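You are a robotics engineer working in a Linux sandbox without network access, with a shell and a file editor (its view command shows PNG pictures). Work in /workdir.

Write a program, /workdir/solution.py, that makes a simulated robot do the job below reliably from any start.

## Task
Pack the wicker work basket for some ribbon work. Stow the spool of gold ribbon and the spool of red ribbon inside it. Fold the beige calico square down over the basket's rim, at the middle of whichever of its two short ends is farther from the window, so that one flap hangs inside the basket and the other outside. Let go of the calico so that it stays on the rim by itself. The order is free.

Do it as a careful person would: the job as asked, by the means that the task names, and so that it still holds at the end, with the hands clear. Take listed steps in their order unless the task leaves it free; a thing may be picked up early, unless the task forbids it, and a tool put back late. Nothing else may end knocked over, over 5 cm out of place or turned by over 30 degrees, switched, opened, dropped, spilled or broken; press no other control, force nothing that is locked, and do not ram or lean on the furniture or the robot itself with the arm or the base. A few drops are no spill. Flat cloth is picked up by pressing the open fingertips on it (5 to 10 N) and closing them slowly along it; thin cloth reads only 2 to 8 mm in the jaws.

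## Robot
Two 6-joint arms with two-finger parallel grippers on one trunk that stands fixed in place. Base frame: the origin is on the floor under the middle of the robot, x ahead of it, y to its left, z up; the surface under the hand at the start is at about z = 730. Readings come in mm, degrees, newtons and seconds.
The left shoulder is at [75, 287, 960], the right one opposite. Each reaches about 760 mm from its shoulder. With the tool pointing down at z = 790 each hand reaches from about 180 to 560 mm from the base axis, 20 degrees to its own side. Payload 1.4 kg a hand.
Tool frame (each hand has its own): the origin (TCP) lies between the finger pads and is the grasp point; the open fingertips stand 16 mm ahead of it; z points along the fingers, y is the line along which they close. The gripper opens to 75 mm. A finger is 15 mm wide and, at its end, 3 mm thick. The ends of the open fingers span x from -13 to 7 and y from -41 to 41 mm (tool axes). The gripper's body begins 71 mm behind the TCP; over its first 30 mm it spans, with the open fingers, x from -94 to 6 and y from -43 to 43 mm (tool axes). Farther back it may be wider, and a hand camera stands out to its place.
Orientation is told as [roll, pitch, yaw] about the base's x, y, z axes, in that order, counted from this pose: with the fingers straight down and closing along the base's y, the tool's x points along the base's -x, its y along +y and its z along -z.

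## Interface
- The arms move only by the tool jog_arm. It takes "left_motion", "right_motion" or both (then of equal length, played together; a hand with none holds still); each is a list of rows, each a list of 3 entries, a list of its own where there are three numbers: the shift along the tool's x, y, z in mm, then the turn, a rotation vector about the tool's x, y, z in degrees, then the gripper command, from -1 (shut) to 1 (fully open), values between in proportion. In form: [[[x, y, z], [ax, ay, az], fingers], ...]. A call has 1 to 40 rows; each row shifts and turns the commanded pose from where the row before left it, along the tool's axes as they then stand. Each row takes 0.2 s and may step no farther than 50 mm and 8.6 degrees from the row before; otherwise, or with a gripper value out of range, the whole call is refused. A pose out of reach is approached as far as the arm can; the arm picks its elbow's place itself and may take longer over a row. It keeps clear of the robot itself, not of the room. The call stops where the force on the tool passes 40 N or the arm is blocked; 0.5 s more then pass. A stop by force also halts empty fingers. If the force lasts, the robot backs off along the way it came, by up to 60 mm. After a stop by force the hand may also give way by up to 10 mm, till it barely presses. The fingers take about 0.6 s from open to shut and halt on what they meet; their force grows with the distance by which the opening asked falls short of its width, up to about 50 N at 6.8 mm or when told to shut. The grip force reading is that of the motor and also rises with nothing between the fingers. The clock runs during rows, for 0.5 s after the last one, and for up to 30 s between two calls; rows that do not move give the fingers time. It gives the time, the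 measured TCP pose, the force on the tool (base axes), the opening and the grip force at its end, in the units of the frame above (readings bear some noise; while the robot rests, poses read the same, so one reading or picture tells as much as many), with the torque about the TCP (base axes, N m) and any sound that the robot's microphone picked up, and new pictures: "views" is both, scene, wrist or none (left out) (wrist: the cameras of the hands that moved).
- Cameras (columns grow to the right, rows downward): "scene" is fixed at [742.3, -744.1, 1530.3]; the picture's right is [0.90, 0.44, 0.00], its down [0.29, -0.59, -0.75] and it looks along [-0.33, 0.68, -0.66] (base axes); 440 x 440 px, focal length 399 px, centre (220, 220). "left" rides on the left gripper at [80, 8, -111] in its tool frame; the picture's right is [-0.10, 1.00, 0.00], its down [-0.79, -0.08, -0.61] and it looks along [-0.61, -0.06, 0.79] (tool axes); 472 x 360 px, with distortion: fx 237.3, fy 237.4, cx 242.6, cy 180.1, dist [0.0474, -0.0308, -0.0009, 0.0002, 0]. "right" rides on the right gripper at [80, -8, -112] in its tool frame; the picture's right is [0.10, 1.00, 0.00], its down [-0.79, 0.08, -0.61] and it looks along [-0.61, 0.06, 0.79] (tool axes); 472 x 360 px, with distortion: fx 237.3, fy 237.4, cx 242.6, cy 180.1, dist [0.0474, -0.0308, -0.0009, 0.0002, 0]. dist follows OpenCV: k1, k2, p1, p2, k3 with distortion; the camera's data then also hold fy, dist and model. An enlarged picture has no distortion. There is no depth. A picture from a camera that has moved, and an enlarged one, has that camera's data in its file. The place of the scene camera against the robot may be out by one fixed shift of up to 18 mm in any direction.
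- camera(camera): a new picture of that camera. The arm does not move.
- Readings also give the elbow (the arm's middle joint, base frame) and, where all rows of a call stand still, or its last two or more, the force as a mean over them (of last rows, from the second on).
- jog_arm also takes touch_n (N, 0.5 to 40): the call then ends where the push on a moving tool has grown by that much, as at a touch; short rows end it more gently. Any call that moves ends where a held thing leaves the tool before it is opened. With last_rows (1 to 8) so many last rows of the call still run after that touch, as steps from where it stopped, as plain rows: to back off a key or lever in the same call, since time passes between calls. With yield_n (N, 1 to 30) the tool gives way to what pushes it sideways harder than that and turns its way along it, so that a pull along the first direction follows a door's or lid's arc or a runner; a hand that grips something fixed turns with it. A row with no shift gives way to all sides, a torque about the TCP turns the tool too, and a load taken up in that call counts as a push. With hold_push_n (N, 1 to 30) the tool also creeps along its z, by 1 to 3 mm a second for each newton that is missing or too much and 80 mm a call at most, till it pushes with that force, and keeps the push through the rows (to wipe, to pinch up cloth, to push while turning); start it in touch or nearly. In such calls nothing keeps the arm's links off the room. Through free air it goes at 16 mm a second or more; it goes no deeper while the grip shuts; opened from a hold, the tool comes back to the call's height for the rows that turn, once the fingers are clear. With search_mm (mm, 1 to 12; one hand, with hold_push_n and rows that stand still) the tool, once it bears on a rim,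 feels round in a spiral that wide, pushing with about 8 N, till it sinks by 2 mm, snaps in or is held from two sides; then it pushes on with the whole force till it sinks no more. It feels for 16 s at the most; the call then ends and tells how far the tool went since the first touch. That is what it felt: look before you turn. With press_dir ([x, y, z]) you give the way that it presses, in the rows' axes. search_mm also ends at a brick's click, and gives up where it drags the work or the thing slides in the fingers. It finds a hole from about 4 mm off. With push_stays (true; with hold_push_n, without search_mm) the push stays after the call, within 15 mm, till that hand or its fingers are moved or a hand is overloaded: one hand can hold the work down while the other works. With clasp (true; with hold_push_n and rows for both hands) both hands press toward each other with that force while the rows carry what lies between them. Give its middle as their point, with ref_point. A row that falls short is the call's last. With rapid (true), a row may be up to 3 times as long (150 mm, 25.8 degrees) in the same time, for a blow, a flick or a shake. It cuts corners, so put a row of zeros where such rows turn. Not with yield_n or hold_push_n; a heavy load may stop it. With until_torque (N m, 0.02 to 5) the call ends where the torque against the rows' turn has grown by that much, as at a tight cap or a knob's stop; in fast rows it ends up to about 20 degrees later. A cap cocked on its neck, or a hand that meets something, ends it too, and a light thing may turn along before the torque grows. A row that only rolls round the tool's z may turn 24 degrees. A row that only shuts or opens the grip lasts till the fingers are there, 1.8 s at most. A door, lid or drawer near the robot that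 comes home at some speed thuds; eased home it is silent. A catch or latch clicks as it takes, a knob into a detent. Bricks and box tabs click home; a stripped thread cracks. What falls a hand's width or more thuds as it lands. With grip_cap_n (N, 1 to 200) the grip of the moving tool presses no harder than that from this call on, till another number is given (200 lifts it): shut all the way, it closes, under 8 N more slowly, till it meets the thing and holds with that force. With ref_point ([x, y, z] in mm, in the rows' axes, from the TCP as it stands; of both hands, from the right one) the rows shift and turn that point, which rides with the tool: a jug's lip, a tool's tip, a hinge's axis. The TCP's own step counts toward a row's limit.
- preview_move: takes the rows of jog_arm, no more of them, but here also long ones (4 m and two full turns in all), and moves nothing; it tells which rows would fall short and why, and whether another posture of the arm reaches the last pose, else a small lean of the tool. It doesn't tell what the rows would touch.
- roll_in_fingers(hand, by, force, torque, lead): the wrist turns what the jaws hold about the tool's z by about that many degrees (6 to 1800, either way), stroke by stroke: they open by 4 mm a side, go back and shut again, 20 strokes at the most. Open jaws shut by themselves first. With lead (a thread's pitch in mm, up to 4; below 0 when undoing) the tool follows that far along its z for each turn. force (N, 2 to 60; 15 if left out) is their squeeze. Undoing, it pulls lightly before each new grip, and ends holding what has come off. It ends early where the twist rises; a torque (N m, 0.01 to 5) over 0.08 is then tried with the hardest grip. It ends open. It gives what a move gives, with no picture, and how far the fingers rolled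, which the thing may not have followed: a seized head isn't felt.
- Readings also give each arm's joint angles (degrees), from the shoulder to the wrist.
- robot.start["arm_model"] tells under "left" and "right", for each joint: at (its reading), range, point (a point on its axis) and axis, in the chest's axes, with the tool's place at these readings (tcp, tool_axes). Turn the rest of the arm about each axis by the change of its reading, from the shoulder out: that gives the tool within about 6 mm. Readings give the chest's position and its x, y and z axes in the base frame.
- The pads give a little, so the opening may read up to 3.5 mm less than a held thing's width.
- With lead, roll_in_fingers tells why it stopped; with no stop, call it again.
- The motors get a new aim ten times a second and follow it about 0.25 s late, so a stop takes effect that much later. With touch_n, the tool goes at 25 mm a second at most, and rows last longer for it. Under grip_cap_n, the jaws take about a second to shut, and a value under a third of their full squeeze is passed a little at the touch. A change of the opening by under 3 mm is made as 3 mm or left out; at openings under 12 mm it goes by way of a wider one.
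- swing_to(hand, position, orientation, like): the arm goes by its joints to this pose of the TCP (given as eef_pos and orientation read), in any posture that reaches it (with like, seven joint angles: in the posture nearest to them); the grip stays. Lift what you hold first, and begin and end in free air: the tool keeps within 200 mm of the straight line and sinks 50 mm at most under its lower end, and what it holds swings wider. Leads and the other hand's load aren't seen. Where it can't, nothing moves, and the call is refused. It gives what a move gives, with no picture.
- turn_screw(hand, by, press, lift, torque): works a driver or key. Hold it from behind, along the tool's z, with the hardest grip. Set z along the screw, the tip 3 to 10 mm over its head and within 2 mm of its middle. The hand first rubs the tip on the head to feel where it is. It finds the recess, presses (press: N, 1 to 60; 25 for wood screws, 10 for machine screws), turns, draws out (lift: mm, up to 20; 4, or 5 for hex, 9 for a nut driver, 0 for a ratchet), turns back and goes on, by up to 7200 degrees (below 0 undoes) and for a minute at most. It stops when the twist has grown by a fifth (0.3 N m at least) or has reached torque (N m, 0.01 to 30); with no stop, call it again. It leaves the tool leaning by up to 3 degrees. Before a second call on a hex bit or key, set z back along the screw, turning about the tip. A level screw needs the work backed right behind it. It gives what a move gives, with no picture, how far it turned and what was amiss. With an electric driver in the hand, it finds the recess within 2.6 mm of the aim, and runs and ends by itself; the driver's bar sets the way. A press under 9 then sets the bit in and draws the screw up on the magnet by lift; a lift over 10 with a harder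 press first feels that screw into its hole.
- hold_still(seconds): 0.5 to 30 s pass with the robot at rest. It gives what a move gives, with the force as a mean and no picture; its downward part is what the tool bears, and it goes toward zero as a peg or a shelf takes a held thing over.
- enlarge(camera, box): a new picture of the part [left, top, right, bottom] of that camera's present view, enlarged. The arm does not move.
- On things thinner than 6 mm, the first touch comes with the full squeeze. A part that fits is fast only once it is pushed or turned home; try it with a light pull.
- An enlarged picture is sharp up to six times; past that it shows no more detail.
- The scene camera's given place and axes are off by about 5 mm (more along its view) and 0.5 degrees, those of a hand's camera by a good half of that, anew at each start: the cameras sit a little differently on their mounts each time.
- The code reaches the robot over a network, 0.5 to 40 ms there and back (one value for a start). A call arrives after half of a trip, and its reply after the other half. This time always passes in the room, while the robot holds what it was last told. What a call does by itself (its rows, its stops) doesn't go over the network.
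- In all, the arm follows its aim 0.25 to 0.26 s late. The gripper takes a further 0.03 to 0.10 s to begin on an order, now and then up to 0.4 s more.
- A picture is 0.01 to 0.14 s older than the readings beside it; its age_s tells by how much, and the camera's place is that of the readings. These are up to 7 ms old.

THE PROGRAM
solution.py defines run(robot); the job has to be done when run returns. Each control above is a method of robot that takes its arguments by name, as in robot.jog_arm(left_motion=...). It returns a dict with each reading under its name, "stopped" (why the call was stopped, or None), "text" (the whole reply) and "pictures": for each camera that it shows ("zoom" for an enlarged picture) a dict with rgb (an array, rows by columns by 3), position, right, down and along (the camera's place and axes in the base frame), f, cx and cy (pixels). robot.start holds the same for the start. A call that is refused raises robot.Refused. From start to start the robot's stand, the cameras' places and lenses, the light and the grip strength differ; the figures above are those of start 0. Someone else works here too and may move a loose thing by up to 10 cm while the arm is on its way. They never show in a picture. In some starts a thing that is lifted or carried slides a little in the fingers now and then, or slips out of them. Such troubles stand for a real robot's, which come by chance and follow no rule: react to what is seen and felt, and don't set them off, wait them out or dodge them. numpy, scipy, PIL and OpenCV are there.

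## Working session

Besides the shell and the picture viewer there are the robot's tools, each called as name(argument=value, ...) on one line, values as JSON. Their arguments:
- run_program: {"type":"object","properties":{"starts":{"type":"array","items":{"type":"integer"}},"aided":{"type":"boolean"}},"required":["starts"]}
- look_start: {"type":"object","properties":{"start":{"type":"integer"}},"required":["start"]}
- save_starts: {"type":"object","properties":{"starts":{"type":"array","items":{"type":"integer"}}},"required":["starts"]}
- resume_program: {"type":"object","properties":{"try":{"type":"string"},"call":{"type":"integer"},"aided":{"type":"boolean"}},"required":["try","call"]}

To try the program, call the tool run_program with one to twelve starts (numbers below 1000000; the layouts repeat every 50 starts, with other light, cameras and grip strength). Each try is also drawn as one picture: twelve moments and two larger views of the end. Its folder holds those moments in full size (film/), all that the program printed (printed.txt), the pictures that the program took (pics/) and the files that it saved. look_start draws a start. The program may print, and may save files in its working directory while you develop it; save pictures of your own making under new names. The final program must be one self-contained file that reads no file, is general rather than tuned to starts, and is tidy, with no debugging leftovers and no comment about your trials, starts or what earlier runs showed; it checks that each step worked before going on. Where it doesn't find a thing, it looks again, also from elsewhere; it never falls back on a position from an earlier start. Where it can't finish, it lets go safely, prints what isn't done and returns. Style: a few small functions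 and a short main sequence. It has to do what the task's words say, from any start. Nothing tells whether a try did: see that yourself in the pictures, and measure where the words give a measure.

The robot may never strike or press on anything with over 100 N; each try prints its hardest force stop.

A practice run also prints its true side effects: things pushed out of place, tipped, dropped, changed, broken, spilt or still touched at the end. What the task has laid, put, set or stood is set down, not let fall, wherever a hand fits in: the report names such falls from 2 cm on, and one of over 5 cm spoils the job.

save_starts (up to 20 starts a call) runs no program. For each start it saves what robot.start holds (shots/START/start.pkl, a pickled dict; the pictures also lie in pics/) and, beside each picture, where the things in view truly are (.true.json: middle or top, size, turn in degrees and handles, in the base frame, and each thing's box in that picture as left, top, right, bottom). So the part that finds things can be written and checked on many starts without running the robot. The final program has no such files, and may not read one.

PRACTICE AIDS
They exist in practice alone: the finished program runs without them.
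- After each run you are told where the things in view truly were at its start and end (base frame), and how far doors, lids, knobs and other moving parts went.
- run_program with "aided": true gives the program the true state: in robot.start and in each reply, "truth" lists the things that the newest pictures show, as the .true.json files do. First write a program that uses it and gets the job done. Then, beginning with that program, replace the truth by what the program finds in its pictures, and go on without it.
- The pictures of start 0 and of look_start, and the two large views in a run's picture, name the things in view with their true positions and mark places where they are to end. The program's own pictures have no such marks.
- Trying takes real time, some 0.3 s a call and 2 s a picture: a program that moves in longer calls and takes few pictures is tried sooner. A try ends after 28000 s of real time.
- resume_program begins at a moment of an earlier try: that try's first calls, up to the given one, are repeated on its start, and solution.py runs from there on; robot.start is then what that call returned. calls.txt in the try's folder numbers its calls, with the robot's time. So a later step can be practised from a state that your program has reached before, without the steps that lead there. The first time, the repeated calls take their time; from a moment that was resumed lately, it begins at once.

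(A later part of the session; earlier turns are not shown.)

View /workdir/view/a.png

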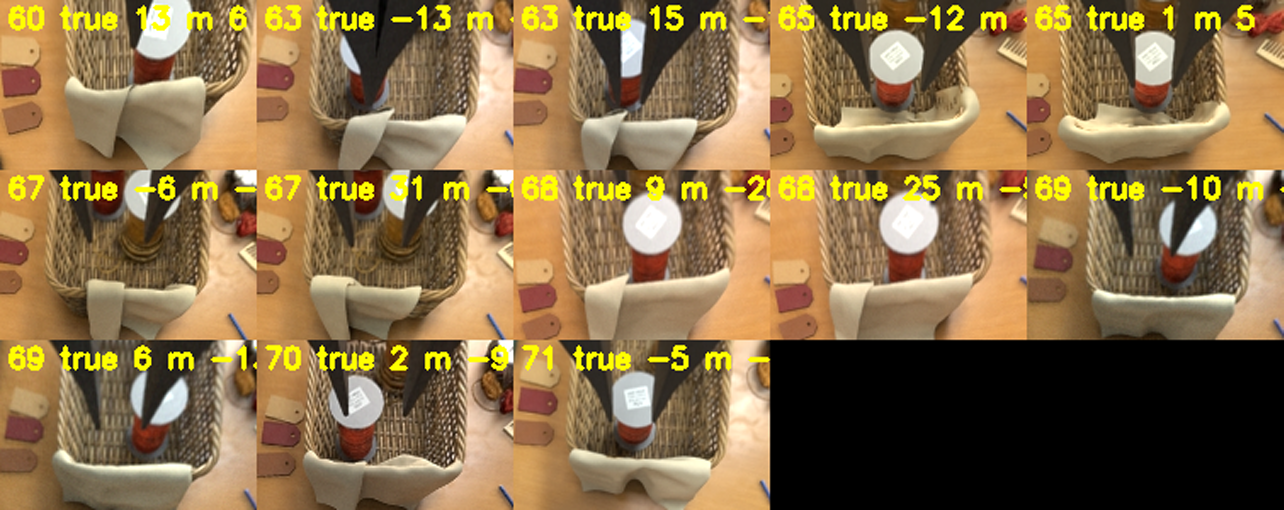

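```bash
cd /workdir && cat src/head.py src/arm.py
```

```text
"""Pack the work basket: hang the calico over its rim and stow the two spools of ribbon.

The left hand hangs the calico and then draws the basket into the right hand's reach by its rim.
The spools are taken by their top flanges and stood in it, and the basket is slid back to its place.
"""
import collections
import copy
import itertools

import cv2
import numpy as np
from scipy.optimize import minimize
from scipy.spatial.transform import Rotation

# Lengths are in mm and angles in degrees, in the base frame.
TABLE = 730.0
RIM = TABLE + 90
FLOOR = TABLE + 9
BASKET_HALF = np.array([150.0, 100.0])
CORNER = 36.0
RIM_LINE = 143.0
COLOURS = ('gold', 'red')
SPOOL_RADIUS, SPOOL_HEIGHT = 34.5, 70.0
LOOSE_ENDS = {'gold': 265.0}  # the length of ribbon that trails from a spool
CALICO_SIDE = 195.0
JAWS = 75.0

WORK_AREA = np.array([560.0, 0.0, TABLE])
UP = np.array([0.0, 0.0, 1.0])


class Trouble(Exception):
    """A step went wrong."""


def heading(degrees):
    """The level unit vector with this bearing."""
    return np.array([np.cos(np.radians(degrees)), np.sin(np.radians(degrees)), 0.0])


def bearing(vector):
    return np.degrees(np.arctan2(vector[1], vector[0]))


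def at_height(point, z):
    return np.array([point[0], point[1], z], float)


def apart(a, b):
    """The level distance between two points."""
    return np.hypot(a[0] - b[0], a[1] - b[1])


# ---------------------------------------------------------------- moving

FINGERS_DOWN = np.diag([-1.0, 1.0, -1.0])


def attitude(toward, tilt, twist=0.0):
    """Tool axes: the fingers lean from straight down toward a bearing, twisted about themselves."""
    return Rotation.from_euler('ZYZ', [toward, -tilt, twist], degrees=True).as_matrix() @ FINGERS_DOWN


class Arm:
    """One arm, moved through poses: pairs of a position and the tool's axes."""

    def __init__(self, robot, side):
        self.robot, self.side, self.state = robot, side, robot.start
        self.sign = 1 if side == 'left' else -1
        self.shoulder = np.array([60.0, 300.0 * self.sign, 960.0])
        self.opening = JAWS
        self.way_back = []  # poses that return what the hand carries to where it lay

    @property
    def pos(self):
        return np.array(self.state[self.side + '_eef_pos'])

    @property
    def axes(self):
        angles = self.state[self.side + '_orientation']
        return Rotation.from_euler('xyz', angles, degrees=True).as_matrix() @ FINGERS_DOWN

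    @property
    def width(self):
        return self.state[self.side + '_gripper_width']

    def facing(self, point):
        return bearing(point - self.shoulder)

    def reaches(self, point, axes):
        """Whether the pose leaves the elbow well bent and the wrist short of its stop."""
        wrist = point + axes @ [-44.5, 0, -240.5] - self.shoulder
        out = np.hypot(wrist[0], wrist[1])
        span = np.hypot(out - 20, wrist[2])
        if not 120 < span < 488:
            return False
        forearm = np.arctan2(wrist[2], out - 20) - np.arccos((span ** 2 + 252 ** 2 - 264 ** 2) / (2 * 252 * span))
        lean = np.arctan2(axes[:2, 2] @ wrist[:2] / out, -axes[2, 2])
        return np.degrees(forearm - lean) < 8

    def least_tilt(self, point, toward, twist=0.0, tilt=0.0):
        """The least lean, from tilt on, at which the point is in reach; 90 if it never is."""
        return next((t for t in np.arange(tilt, 75) if self.reaches(point, attitude(toward, t, twist))), 90)

    def pose(self, point, toward, twist=0.0, tilt=0.0):
        """A pose at the point that leans by tilt, or by as much more as the reach needs."""
        tilt = self.least_tilt(point, toward, twist, tilt)
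        if tilt == 90:
            raise Trouble(f'it is out of reach of the {self.side} arm')
        return point, attitude(toward, tilt, twist)

    def near(self, point, axes):
        """The pose with these axes, drawn in toward the shoulder as far as the reach needs."""
        drawn_in = (point - back * heading(self.facing(point)) for back in range(0, 500, 3))
        return next((p for p in drawn_in if self.reaches(p, axes)), point), axes

    def play(self, steps, **options):
        """Runs steps of a shift and a turn in the tool's axes and an opening."""
        rows = [[list(map(float, shift)), list(map(float, turn)), float(2 * opening / JAWS - 1)]
                for shift, turn, opening in steps]
        for i in range(0, len(rows), 40):
            self.state = self.robot.jog_arm(**{self.side + '_motion': rows[i:i + 40]}, **options)
            if self.state['stopped']:
                raise Trouble(self.state['stopped'])

    def move(self, *poses, step=15.0):
        """Goes along straight lines through the poses, by at most step a row."""
        steps, pos, axes = [], self.pos, self.axes
        for goal, goal_axes in poses:
            turn = Rotation.from_matrix(axes.T @ goal_axes).as_rotvec(degrees=True)
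            count = int(max(np.linalg.norm(goal - pos) / step, np.linalg.norm(turn) / min(8, step / 3))) + 1
            for _ in range(count):
                steps.append((axes.T @ (goal - pos) / count, turn / count, self.opening))
                axes = axes @ Rotation.from_rotvec(turn / count, degrees=True).as_matrix()
            pos = goal
        self.play(steps)

    def arrive(self, *poses, step=10.0, within=3.0):
        """Like move, and then takes out what the soft joints have left over. Gives what is still left."""
        self.move(*poses, step=step)
        left = [np.linalg.norm(self.pos - poses[-1][0])]
        while left[-1] > within and len(left) < 4:
            self.move(poses[-1], step=8)
            left.append(np.linalg.norm(self.pos - poses[-1][0]))
            if left[-1] > max(12, 0.8 * left[-2]):
                break  # something is in the way
        return left[-1]

    def travel(self, pose):
        """Goes to a pose high over the table and round the shoulder."""
        poses = [pose]
        if abs(self.facing(self.pos) - self.facing(pose[0])) > 45:
            halfway = Rotation.from_matrix([self.axes, pose[1]]).mean().as_matrix()
            way = heading((self.facing(self.pos) + self.facing(pose[0])) / 2)
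            poses.insert(0, (at_height(self.shoulder + 320 * way, 990), halfway))
        self.move(*poses, step=40)

    def fingers(self, opening, rows=2, **options):
        """Sets the jaws and gives them some rows' time, with the tool standing still."""
        self.opening = opening
        self.play([(np.zeros(3), np.zeros(3), opening)] * rows, **options)

    def park(self):
        """Rises and swings out to the side, clear of the work and of the scene camera's view."""
        if self.pos[2] < RIM + 90:
            self.move(self.near(at_height(self.pos, RIM + 110), self.axes), step=20)
        self.opening = JAWS
        rest = at_height(self.shoulder + 280 * heading(62 * self.sign), 1000)
        if np.linalg.norm(self.pos - rest) > 30:
            self.travel((rest, attitude(20 * self.sign, 0)))

    def withdraw(self):
        """Sets down what the hand may still carry, lets go and parks."""
        way_back, self.way_back = self.way_back, []
        if way_back and self.width > 0.8 and 'left the tool' not in (self.state['stopped'] or ''):
            self.arrive(*way_back, within=6)
        if self.opening < 60:
            self.fingers(JAWS)
        self.park()

    def picture(self):
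        """The hand camera's whole view, without distortion."""
        rows, columns = self.robot.start['pictures'][self.side]['rgb'].shape[:2]
        return self.robot.enlarge(camera=self.side, box=[0, 0, columns, rows])['pictures']['zoom']

    def overview(self, point, _half):
        """Aims the hand camera at a point from well above and gives its picture."""
        toward = self.facing(point)
        out = np.clip(apart(point, self.shoulder) - 150, 280, 430)
        place = at_height(self.shoulder + out * heading(toward), 1020)
        tilt = np.degrees(np.arctan2(apart(point, self.shoulder) - out, place[2] - point[2])) - 12
        self.travel(self.near(place, attitude(toward, max(tilt, 0))))
        return self.picture()
```

```bash
cd /workdir && cat src/see.py
```

```text
# ---------------------------------------------------------------- reading pictures

def project(picture, points):
    """Pixels of base-frame points; those behind the camera fall far outside the picture."""
    rays = np.asarray(points) - picture['position']
    depth = np.maximum(rays @ picture['along'], 1e-3)
    return np.stack([picture['cx'] + picture['f'] * (rays @ picture['right']) / depth,
                     picture['cy'] + picture['f'] * (rays @ picture['down']) / depth], -1)


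def blur(image, sigma):
    return cv2.GaussianBlur(image, (0, 0), sigma)


def ramp(values, zero, one):
    return np.clip((values - zero) / (one - zero), 0, 1)


def tints(rgb):
    """Red over green, green over blue and brightness, as logarithms."""
    return np.log(rgb + 8) @ np.float32([[1, 0, 0], [-1, 1, 1], [0, -1, 0]])


def grain(brightness, sigma):
    return blur(np.abs(brightness - blur(brightness, sigma)), sigma)


def wood_tint(picture):
    """The table's tint in this picture: it stands in for the light and the camera's colour cast."""
    tint = tints(blur(np.float32(picture['rgb']), 1))
    wood = (tint[..., 0] > 0.12) & (tint[..., 1] > 0.28) & (grain(tint[..., 2], 3) < 0.02)
    return np.median(tint[wood], 0) if wood.sum() > 200 else np.float32([0.31, 0.52, 4.76])


class View:
    """A picture redrawn on a plane through a centre, with its colours told against the table's.

    The plane is level, unless the directions of its rows and columns are given.
    """

    def __init__(self, picture, centre, half, scale=2.0, axes=np.eye(3)[:2]):
        self.eye, self.centre = np.array(picture['position']), np.array(centre, float)
        self.scale, self.axes = scale, np.array(axes)
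        self.middle = int(half / scale)
        self.size = 2 * self.middle + 1
        self.points = self.place(np.dstack(np.meshgrid(np.arange(self.size), np.arange(self.size))))
        pixels = np.float32(project(picture, self.points))
        self.seen = ((pixels >= 0) & (pixels <= np.array(picture['rgb'].shape[1::-1]) - 1)).all(-1)
        rgb = cv2.remap(np.float32(picture['rgb']), np.clip(pixels, -1, 5000), None, cv2.INTER_LINEAR,
                        borderMode=cv2.BORDER_REPLICATE)
        self.grain = grain(tints(rgb)[..., 2], 3.5 / scale)
        self.wood = wood_tint(picture)
        self.tint = tints(blur(rgb, 0.8)) - self.wood

    def place(self, cells):
        """Base-frame points of cells of the view."""
        return self.centre + (np.asarray(cells, float) - self.middle) * self.scale @ self.axes

    def cells(self, points):
        """Where base-frame points, on the plane or off it, show in the view."""
        rays, normal = np.asarray(points) - self.eye, np.cross(*self.axes)
        depth = np.maximum(rays @ normal / ((self.centre - self.eye) @ normal), 1e-3)
        return (self.eye + rays / depth[..., None] - self.centre) @ self.axes.T / self.scale + self.middle

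    def silhouette(self, points):
        """The share of each cell that a convex body with these corners covers."""
        hull = cv2.convexHull(np.int32(np.clip(self.cells(points), -5000, 5000) * 16))
        return cv2.fillConvexPoly(np.zeros((self.size, self.size), np.uint8), hull, 255, cv2.LINE_AA, 4) / np.float32(255)

    def like(self, red, yellow, spread):
        """How well each cell has this tint, from 0 to 1."""
        distance = np.hypot(self.tint[..., 0] - red, 0.8 * (self.tint[..., 1] - yellow))
        return ramp(distance, 1.5 * spread, 0.75 * spread) * self.seen

    def stuff(self, name):
        """How well each cell looks like the named stuff, from 0 to 1."""
        red, yellow, bright = self.tint.transpose(2, 0, 1)
        return self.seen * {
            'wood': lambda: self.like(0, 0, 0.13) * ramp(self.grain, 0.09, 0.03),
            'wicker': lambda: self.like(-0.08, -0.08, 0.15) * ramp(self.grain, 0.03, 0.09),
            'calico': lambda: self.like(-0.26, -0.32, 0.09) * ramp(bright, -0.9, -0.6) * ramp(self.grain, 0.1, 0.05),
            'cloth': lambda: ramp(-red - yellow, 0.08, 0.2) * ramp(self.grain, 0.08, 0.04),
            'flange': lambda: np.maximum(self.like(-0.34, -0.51, 0.13), self.like(*-self.wood[:2], 0.1)) * ramp(bright, -0.8, -0.4),
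            'red': lambda: ramp(red - yellow, 0.3, 0.5) * ramp(red, 0.1, 0.25),
            'gold': lambda: ramp(yellow - red, 0.08, 0.2) * ramp(yellow, -0.05, 0.1),
        }[name]()


def best_fit(misfit, start, steps):
    """The parameters near start at which misfit is least."""
    simplex = np.vstack([start, start + np.diag(steps)])
    return minimize(misfit, start, method='Nelder-Mead',
                    options=dict(initial_simplex=simplex, xatol=0.2, fatol=np.inf)).x


def stamp(image, pattern):
    """The mean of the image under the pattern, for the pattern centred on every cell."""
    return cv2.filter2D(np.float32(image), -1, np.float32(pattern / (pattern.sum() + 1)), borderType=cv2.BORDER_CONSTANT)


def mean_under(image, pattern):
    return np.vdot(image, pattern) / (pattern.sum() + 1)


def largest_patch(mask):
    count, labels, stats, _ = cv2.connectedComponentsWithStats(mask)
    return labels == (1 + np.argmax(stats[1:, cv2.CC_STAT_AREA]) if count > 1 else -1)


def opened(mask, size):
    return cv2.morphologyEx(np.uint8(mask), cv2.MORPH_OPEN, np.ones((size, size)))


def peak(view, scores):
    row, column = np.unravel_index(np.argmax(scores), scores.shape)
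    return scores[row, column], view.place([column, row])


class Basket:
    """The basket by the middle of its rim and the bearing of its long axis, away from the robot."""

    def __init__(self, centre, yaw):
        self.centre, self.yaw = at_height(centre, RIM), (yaw + 90) % 180 - 90
        self.axes = np.array([heading(self.yaw), heading(self.yaw + 90), UP])

    def point(self, along, across=0.0, up=0.0):
        return self.centre + np.array([along, across, up]) @ self.axes

    def local(self, points):
        return (np.asarray(points) - self.centre) @ self.axes.T

    def toward(self, other, part):
        return Basket(self.centre + part * (other.centre - self.centre), self.yaw + part * (other.yaw - self.yaw))

    def outside(self, points):
        """The level distance of points from the rim's outer edge; below zero within it."""
        beyond = np.abs(self.local(points)[..., :2]) - BASKET_HALF + CORNER
        return np.linalg.norm(np.maximum(beyond, 0), axis=-1) + np.minimum(beyond.max(-1), 0) - CORNER

    def corners(self):
        turn = np.radians(np.arange(5, 360, 10))
        round_ = np.c_[np.cos(turn), np.sin(turn)]
        rings = [np.c_[np.sign(round_) * (BASKET_HALF - CORNER) + (CORNER - inset) * round_, 0 * turn + up]
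                 for inset, up in ((3, -1), (0, -7), (15, TABLE - RIM))]
        return self.centre + np.vstack(rings) @ self.axes


def basket_in(picture, around, half):
    """Fits the basket's outline to the wicker in a picture. Gives the fit, its centre and the basket."""
    view = View(picture, at_height(around, RIM), half)
    wicker, wood = view.stuff('wicker'), view.stuff('wood')
    evidence = wicker - wood
    trials = [(*peak(view, stamp(evidence, view.silhouette(Basket(view.centre, yaw).corners()))), yaw)
              for yaw in range(-90, 90, 15)]
    _, centre, yaw = max(trials, key=lambda trial: trial[0])
    fit = best_fit(lambda p: -np.vdot(evidence, view.silhouette(Basket(p[:2], p[2]).corners())),
                   np.r_[centre[:2], yaw], [10, 10, 6])
    basket = Basket(fit[:2], fit[2])
    return mean_under(wicker - 2 * wood, view.silhouette(basket.corners())), basket.centre, basket


def circle(centre, axis, radius):
    turn = np.radians(np.arange(0, 360, 15))[:, None]
    first = np.cross(axis, [0.6, 0, 0.8])
    first /= np.linalg.norm(first)
    return centre + radius * (np.cos(turn) * first + np.sin(turn) * np.cross(axis, first))


def spool_sketch(view, centre, axis):
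    """What shows of a spool's flanges, of its ribbon and of the ground round it."""
    toward = axis * np.sign(axis @ (view.eye - centre)) * SPOOL_HEIGHT / 2
    near, far = (view.silhouette(circle(centre + end, axis, SPOOL_RADIUS)) for end in (toward, -toward))
    ribbon = view.silhouette(np.vstack([circle(centre + end, axis, 26) for end in (toward, -toward)])) * (1 - near)
    whole = np.maximum(ribbon, np.maximum(near, far))
    around = cv2.dilate(whole, np.ones((11, 11))) - cv2.dilate(whole, np.ones((3, 3)))
    return np.maximum(near, 0.3 * far * (1 - ribbon)), ribbon, around


def spool_in(picture, around, half, colour, axes):
    """Seeks a spool with its axis along any of axes. Gives the fit, its middle and its axis."""
    view = View(picture, at_height(around, TABLE + SPOOL_HEIGHT / 2), half)
    grey, wound, wood = view.stuff('flange'), view.stuff(colour), view.stuff('wood')
    in_reach, trials = np.linalg.norm(view.points[..., :2], axis=-1) < 830, []
    for axis in axes:
        flanges, ribbon, ground = spool_sketch(view, view.centre, axis)
        if axis[2]:
            fits = stamp(grey, flanges) * np.sqrt(np.abs(stamp(wound, ribbon)))
        else:  # the end that shows may be the underside, which is card of the table's colour
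            fits = 0.8 * stamp(wound, ribbon) * (1 - stamp(wound + 0.2 * wood, flanges))
        trials.append((*peak(view, fits * in_reach * (1 - stamp(np.maximum(grey, wound), ground))), axis))
    return max(trials, key=lambda trial: trial[0])


def flange_in(picture, top):
    """Fits an ellipse to the edge of a spool's top near the given point. Gives how well, and its middle.

    Its width across the line of sight tells the distance, even if the camera is tipped.
    """
    view = View(picture, top, 115, scale=1.0)
    grey, colours = view.stuff('flange'), np.float32(view.tint * [1, 1, 0.4])
    near_by = view.silhouette(circle(view.centre, UP, 42))
    turn = np.radians(np.arange(0, 360, 10))[:, None]
    across, away = (wave(turn) * heading(bearing(top - view.eye) + a) for wave, a in ((np.cos, 90), (np.sin, 0)))
    ring = lambda p, out: at_height(p, top[2]) + (p[2] + out) * across + (p[3] + out) * away

    def edge(p):
        rings = np.float32(view.cells([ring(p, out * p[2] / SPOOL_RADIUS) for out in (-5, -2, 2)]))
        deep, inner, outer = cv2.remap(colours, rings, None, cv2.INTER_LINEAR)
        contrast = np.tanh(np.linalg.norm(outer - inner, axis=1) / 0.3) - np.tanh(np.linalg.norm(inner - deep, axis=1) / 0.3)
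        return contrast.mean() - 0.5 * (p[3] / p[2] - 1) ** 2

    def fit_from(size):
        radii = SPOOL_RADIUS * np.array([size, size ** 1.6])
        disc = [view.silhouette(ring(np.r_[top[:2], radii], out)) for out in (-3, 3, 11)]
        _, guess = peak(view, (stamp(grey, disc[0]) - 0.7 * stamp(grey, disc[2] - disc[1]) + 1) * near_by)
        return best_fit(lambda p: -edge(p), np.r_[guess[:2], radii], [2, 2, 1.5, 1.5])

    fit = max(map(fit_from, 1.09 ** np.arange(-4, 6)), key=edge)
    return edge(fit), view.eye + (at_height(fit, top[2]) - view.eye) * SPOOL_RADIUS / fit[2]


def spool_top_in(picture, around, colour):
    """Seeks a standing spool near a point. Gives how well its top fits and the top's middle."""
    fit, middle, _ = spool_in(picture, around, 140, colour, [UP])
    return flange_in(picture, at_height(middle, TABLE + SPOOL_HEIGHT)) if fit > 0.25 else (0, middle)


def calico_in(picture, around, half, basket):
    """The largest patch of calico on the table by the basket. Gives its share of the square, its middle and its points."""
    view = View(picture, at_height(around, TABLE), half)
    top = view.points[opened(view.stuff('wood') + view.stuff('wicker') > 0.5, 5) > 0]
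    if len(top) < 3:
        return 0, view.centre, top
    near_by = np.linalg.norm(view.points - basket.point(-300), axis=-1) < 330
    table = near_by & (view.silhouette(top) > 0.5) & (view.silhouette(basket.corners()) < 0.5)
    points = view.points[largest_patch(opened((view.stuff('calico') > 0.5) & table, 5))]
    return len(points) * (view.scale / CALICO_SIDE) ** 2, points.mean(0) if len(points) else view.centre, points


def ribbon_in(picture, middle, colour):
    """Seeks a spool's ribbon from the side. Gives how well it shows, and how far left of the middle."""
    left = heading(bearing(middle - picture['position']) + 90)
    view = View(picture, middle, 70, axes=(left, UP))
    fit, found = peak(view, stamp(view.stuff(colour), np.ones((17, 27))))
    return fit, (found - middle) @ left


def calico_edge_in(picture, spot, forward, aside):
    """How far ahead of a spot the calico gives way to bare table, on a strip so far to the left of it."""
    view = View(picture, spot, 140, scale=1.0)
    ahead, left = np.arange(-40, 100), np.cross(UP, forward)
    strip = spot + ahead[:, None, None] * forward + (aside + np.arange(-15, 15, 3))[:, None] * left
    warmth = cv2.remap(view.tint[..., 0] + view.tint[..., 1], np.float32(view.cells(strip)), None, cv2.INTER_LINEAR).mean(1)
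    rise = np.convolve(warmth, [1, 1, 1, 0, 0, 0, -1, -1, -1], 'valid') / 3
    return ahead[4 + np.argmax(rise > max(0.15, 0.7 * rise.max()))] + 2 if rise.max() > 0.15 else None


def flap_in(picture, basket):
    """How long the calico looks on the outside of the basket's near wall, at its middle."""
    view = View(picture, basket.point(-BASKET_HALF[0], 0, -70), 130, axes=(basket.axes[1], UP))
    strip = (view.stuff('cloth') * (view.tint[..., 2] > -1.2))[:, view.middle - 20:view.middle + 21]
    return view.scale * np.sum(strip.mean(1) > 0.3)


def calico_offset_in(picture, basket):
    """How far the calico on the near rim lies to the left of the middle between the basket's sides."""
    view = View(picture, basket.point(-100), 150, axes=basket.axes[:2])
    along, across, _ = basket.local(view.points).transpose(2, 0, 1)
    wicker, wood = view.stuff('wicker'), view.stuff('wood')
    rise = np.convolve((wicker - wood)[:, np.abs(along[0] + 85) < 30].mean(1), np.repeat([1, -1], 8), 'same')
    sides = [across[np.argmax(-side * rise * (np.abs(across[:, 0] - side * BASKET_HALF[1]) < 40)), 0] for side in (-1, 1)]
    on_rim = (np.abs(along + RIM_LINE) < 35) & (across > sides[0] - 15) & (across < sides[1] + 15)
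    cloth = opened(view.stuff('cloth') * (1 - wood) * (view.tint[..., 2] > -1) * on_rim > 0.5, 3) > 0
    return across[cloth].mean() - np.mean(sides) if cloth.sum() > 150 else None


def window_in(picture):
    """The largest busy patch on the plain walls above the horizon. Gives its share of the picture and its bearing."""
    rgb = np.float32(picture['rgb'])
    columns, rows = np.meshgrid(np.arange(rgb.shape[1]) - picture['cx'], np.arange(rgb.shape[0]) - picture['cy'])
    rays = np.dstack([columns, rows, 0 * rows + picture['f']]) @ [picture[key] for key in ('right', 'down', 'along')]
    brightness = tints(blur(rgb, 1))[..., 2]
    busy = grain(brightness, 4)
    fingers = cv2.dilate(opened(brightness < np.median(brightness) - 0.8, 7), np.ones((21, 21)))
    window = largest_patch(opened((busy > 2 * np.percentile(busy, 30) + 0.006) & (rays[..., 2] > 0) & (fingers == 0), 35))
    return window.mean(), bearing(rays[window].sum(0))
```

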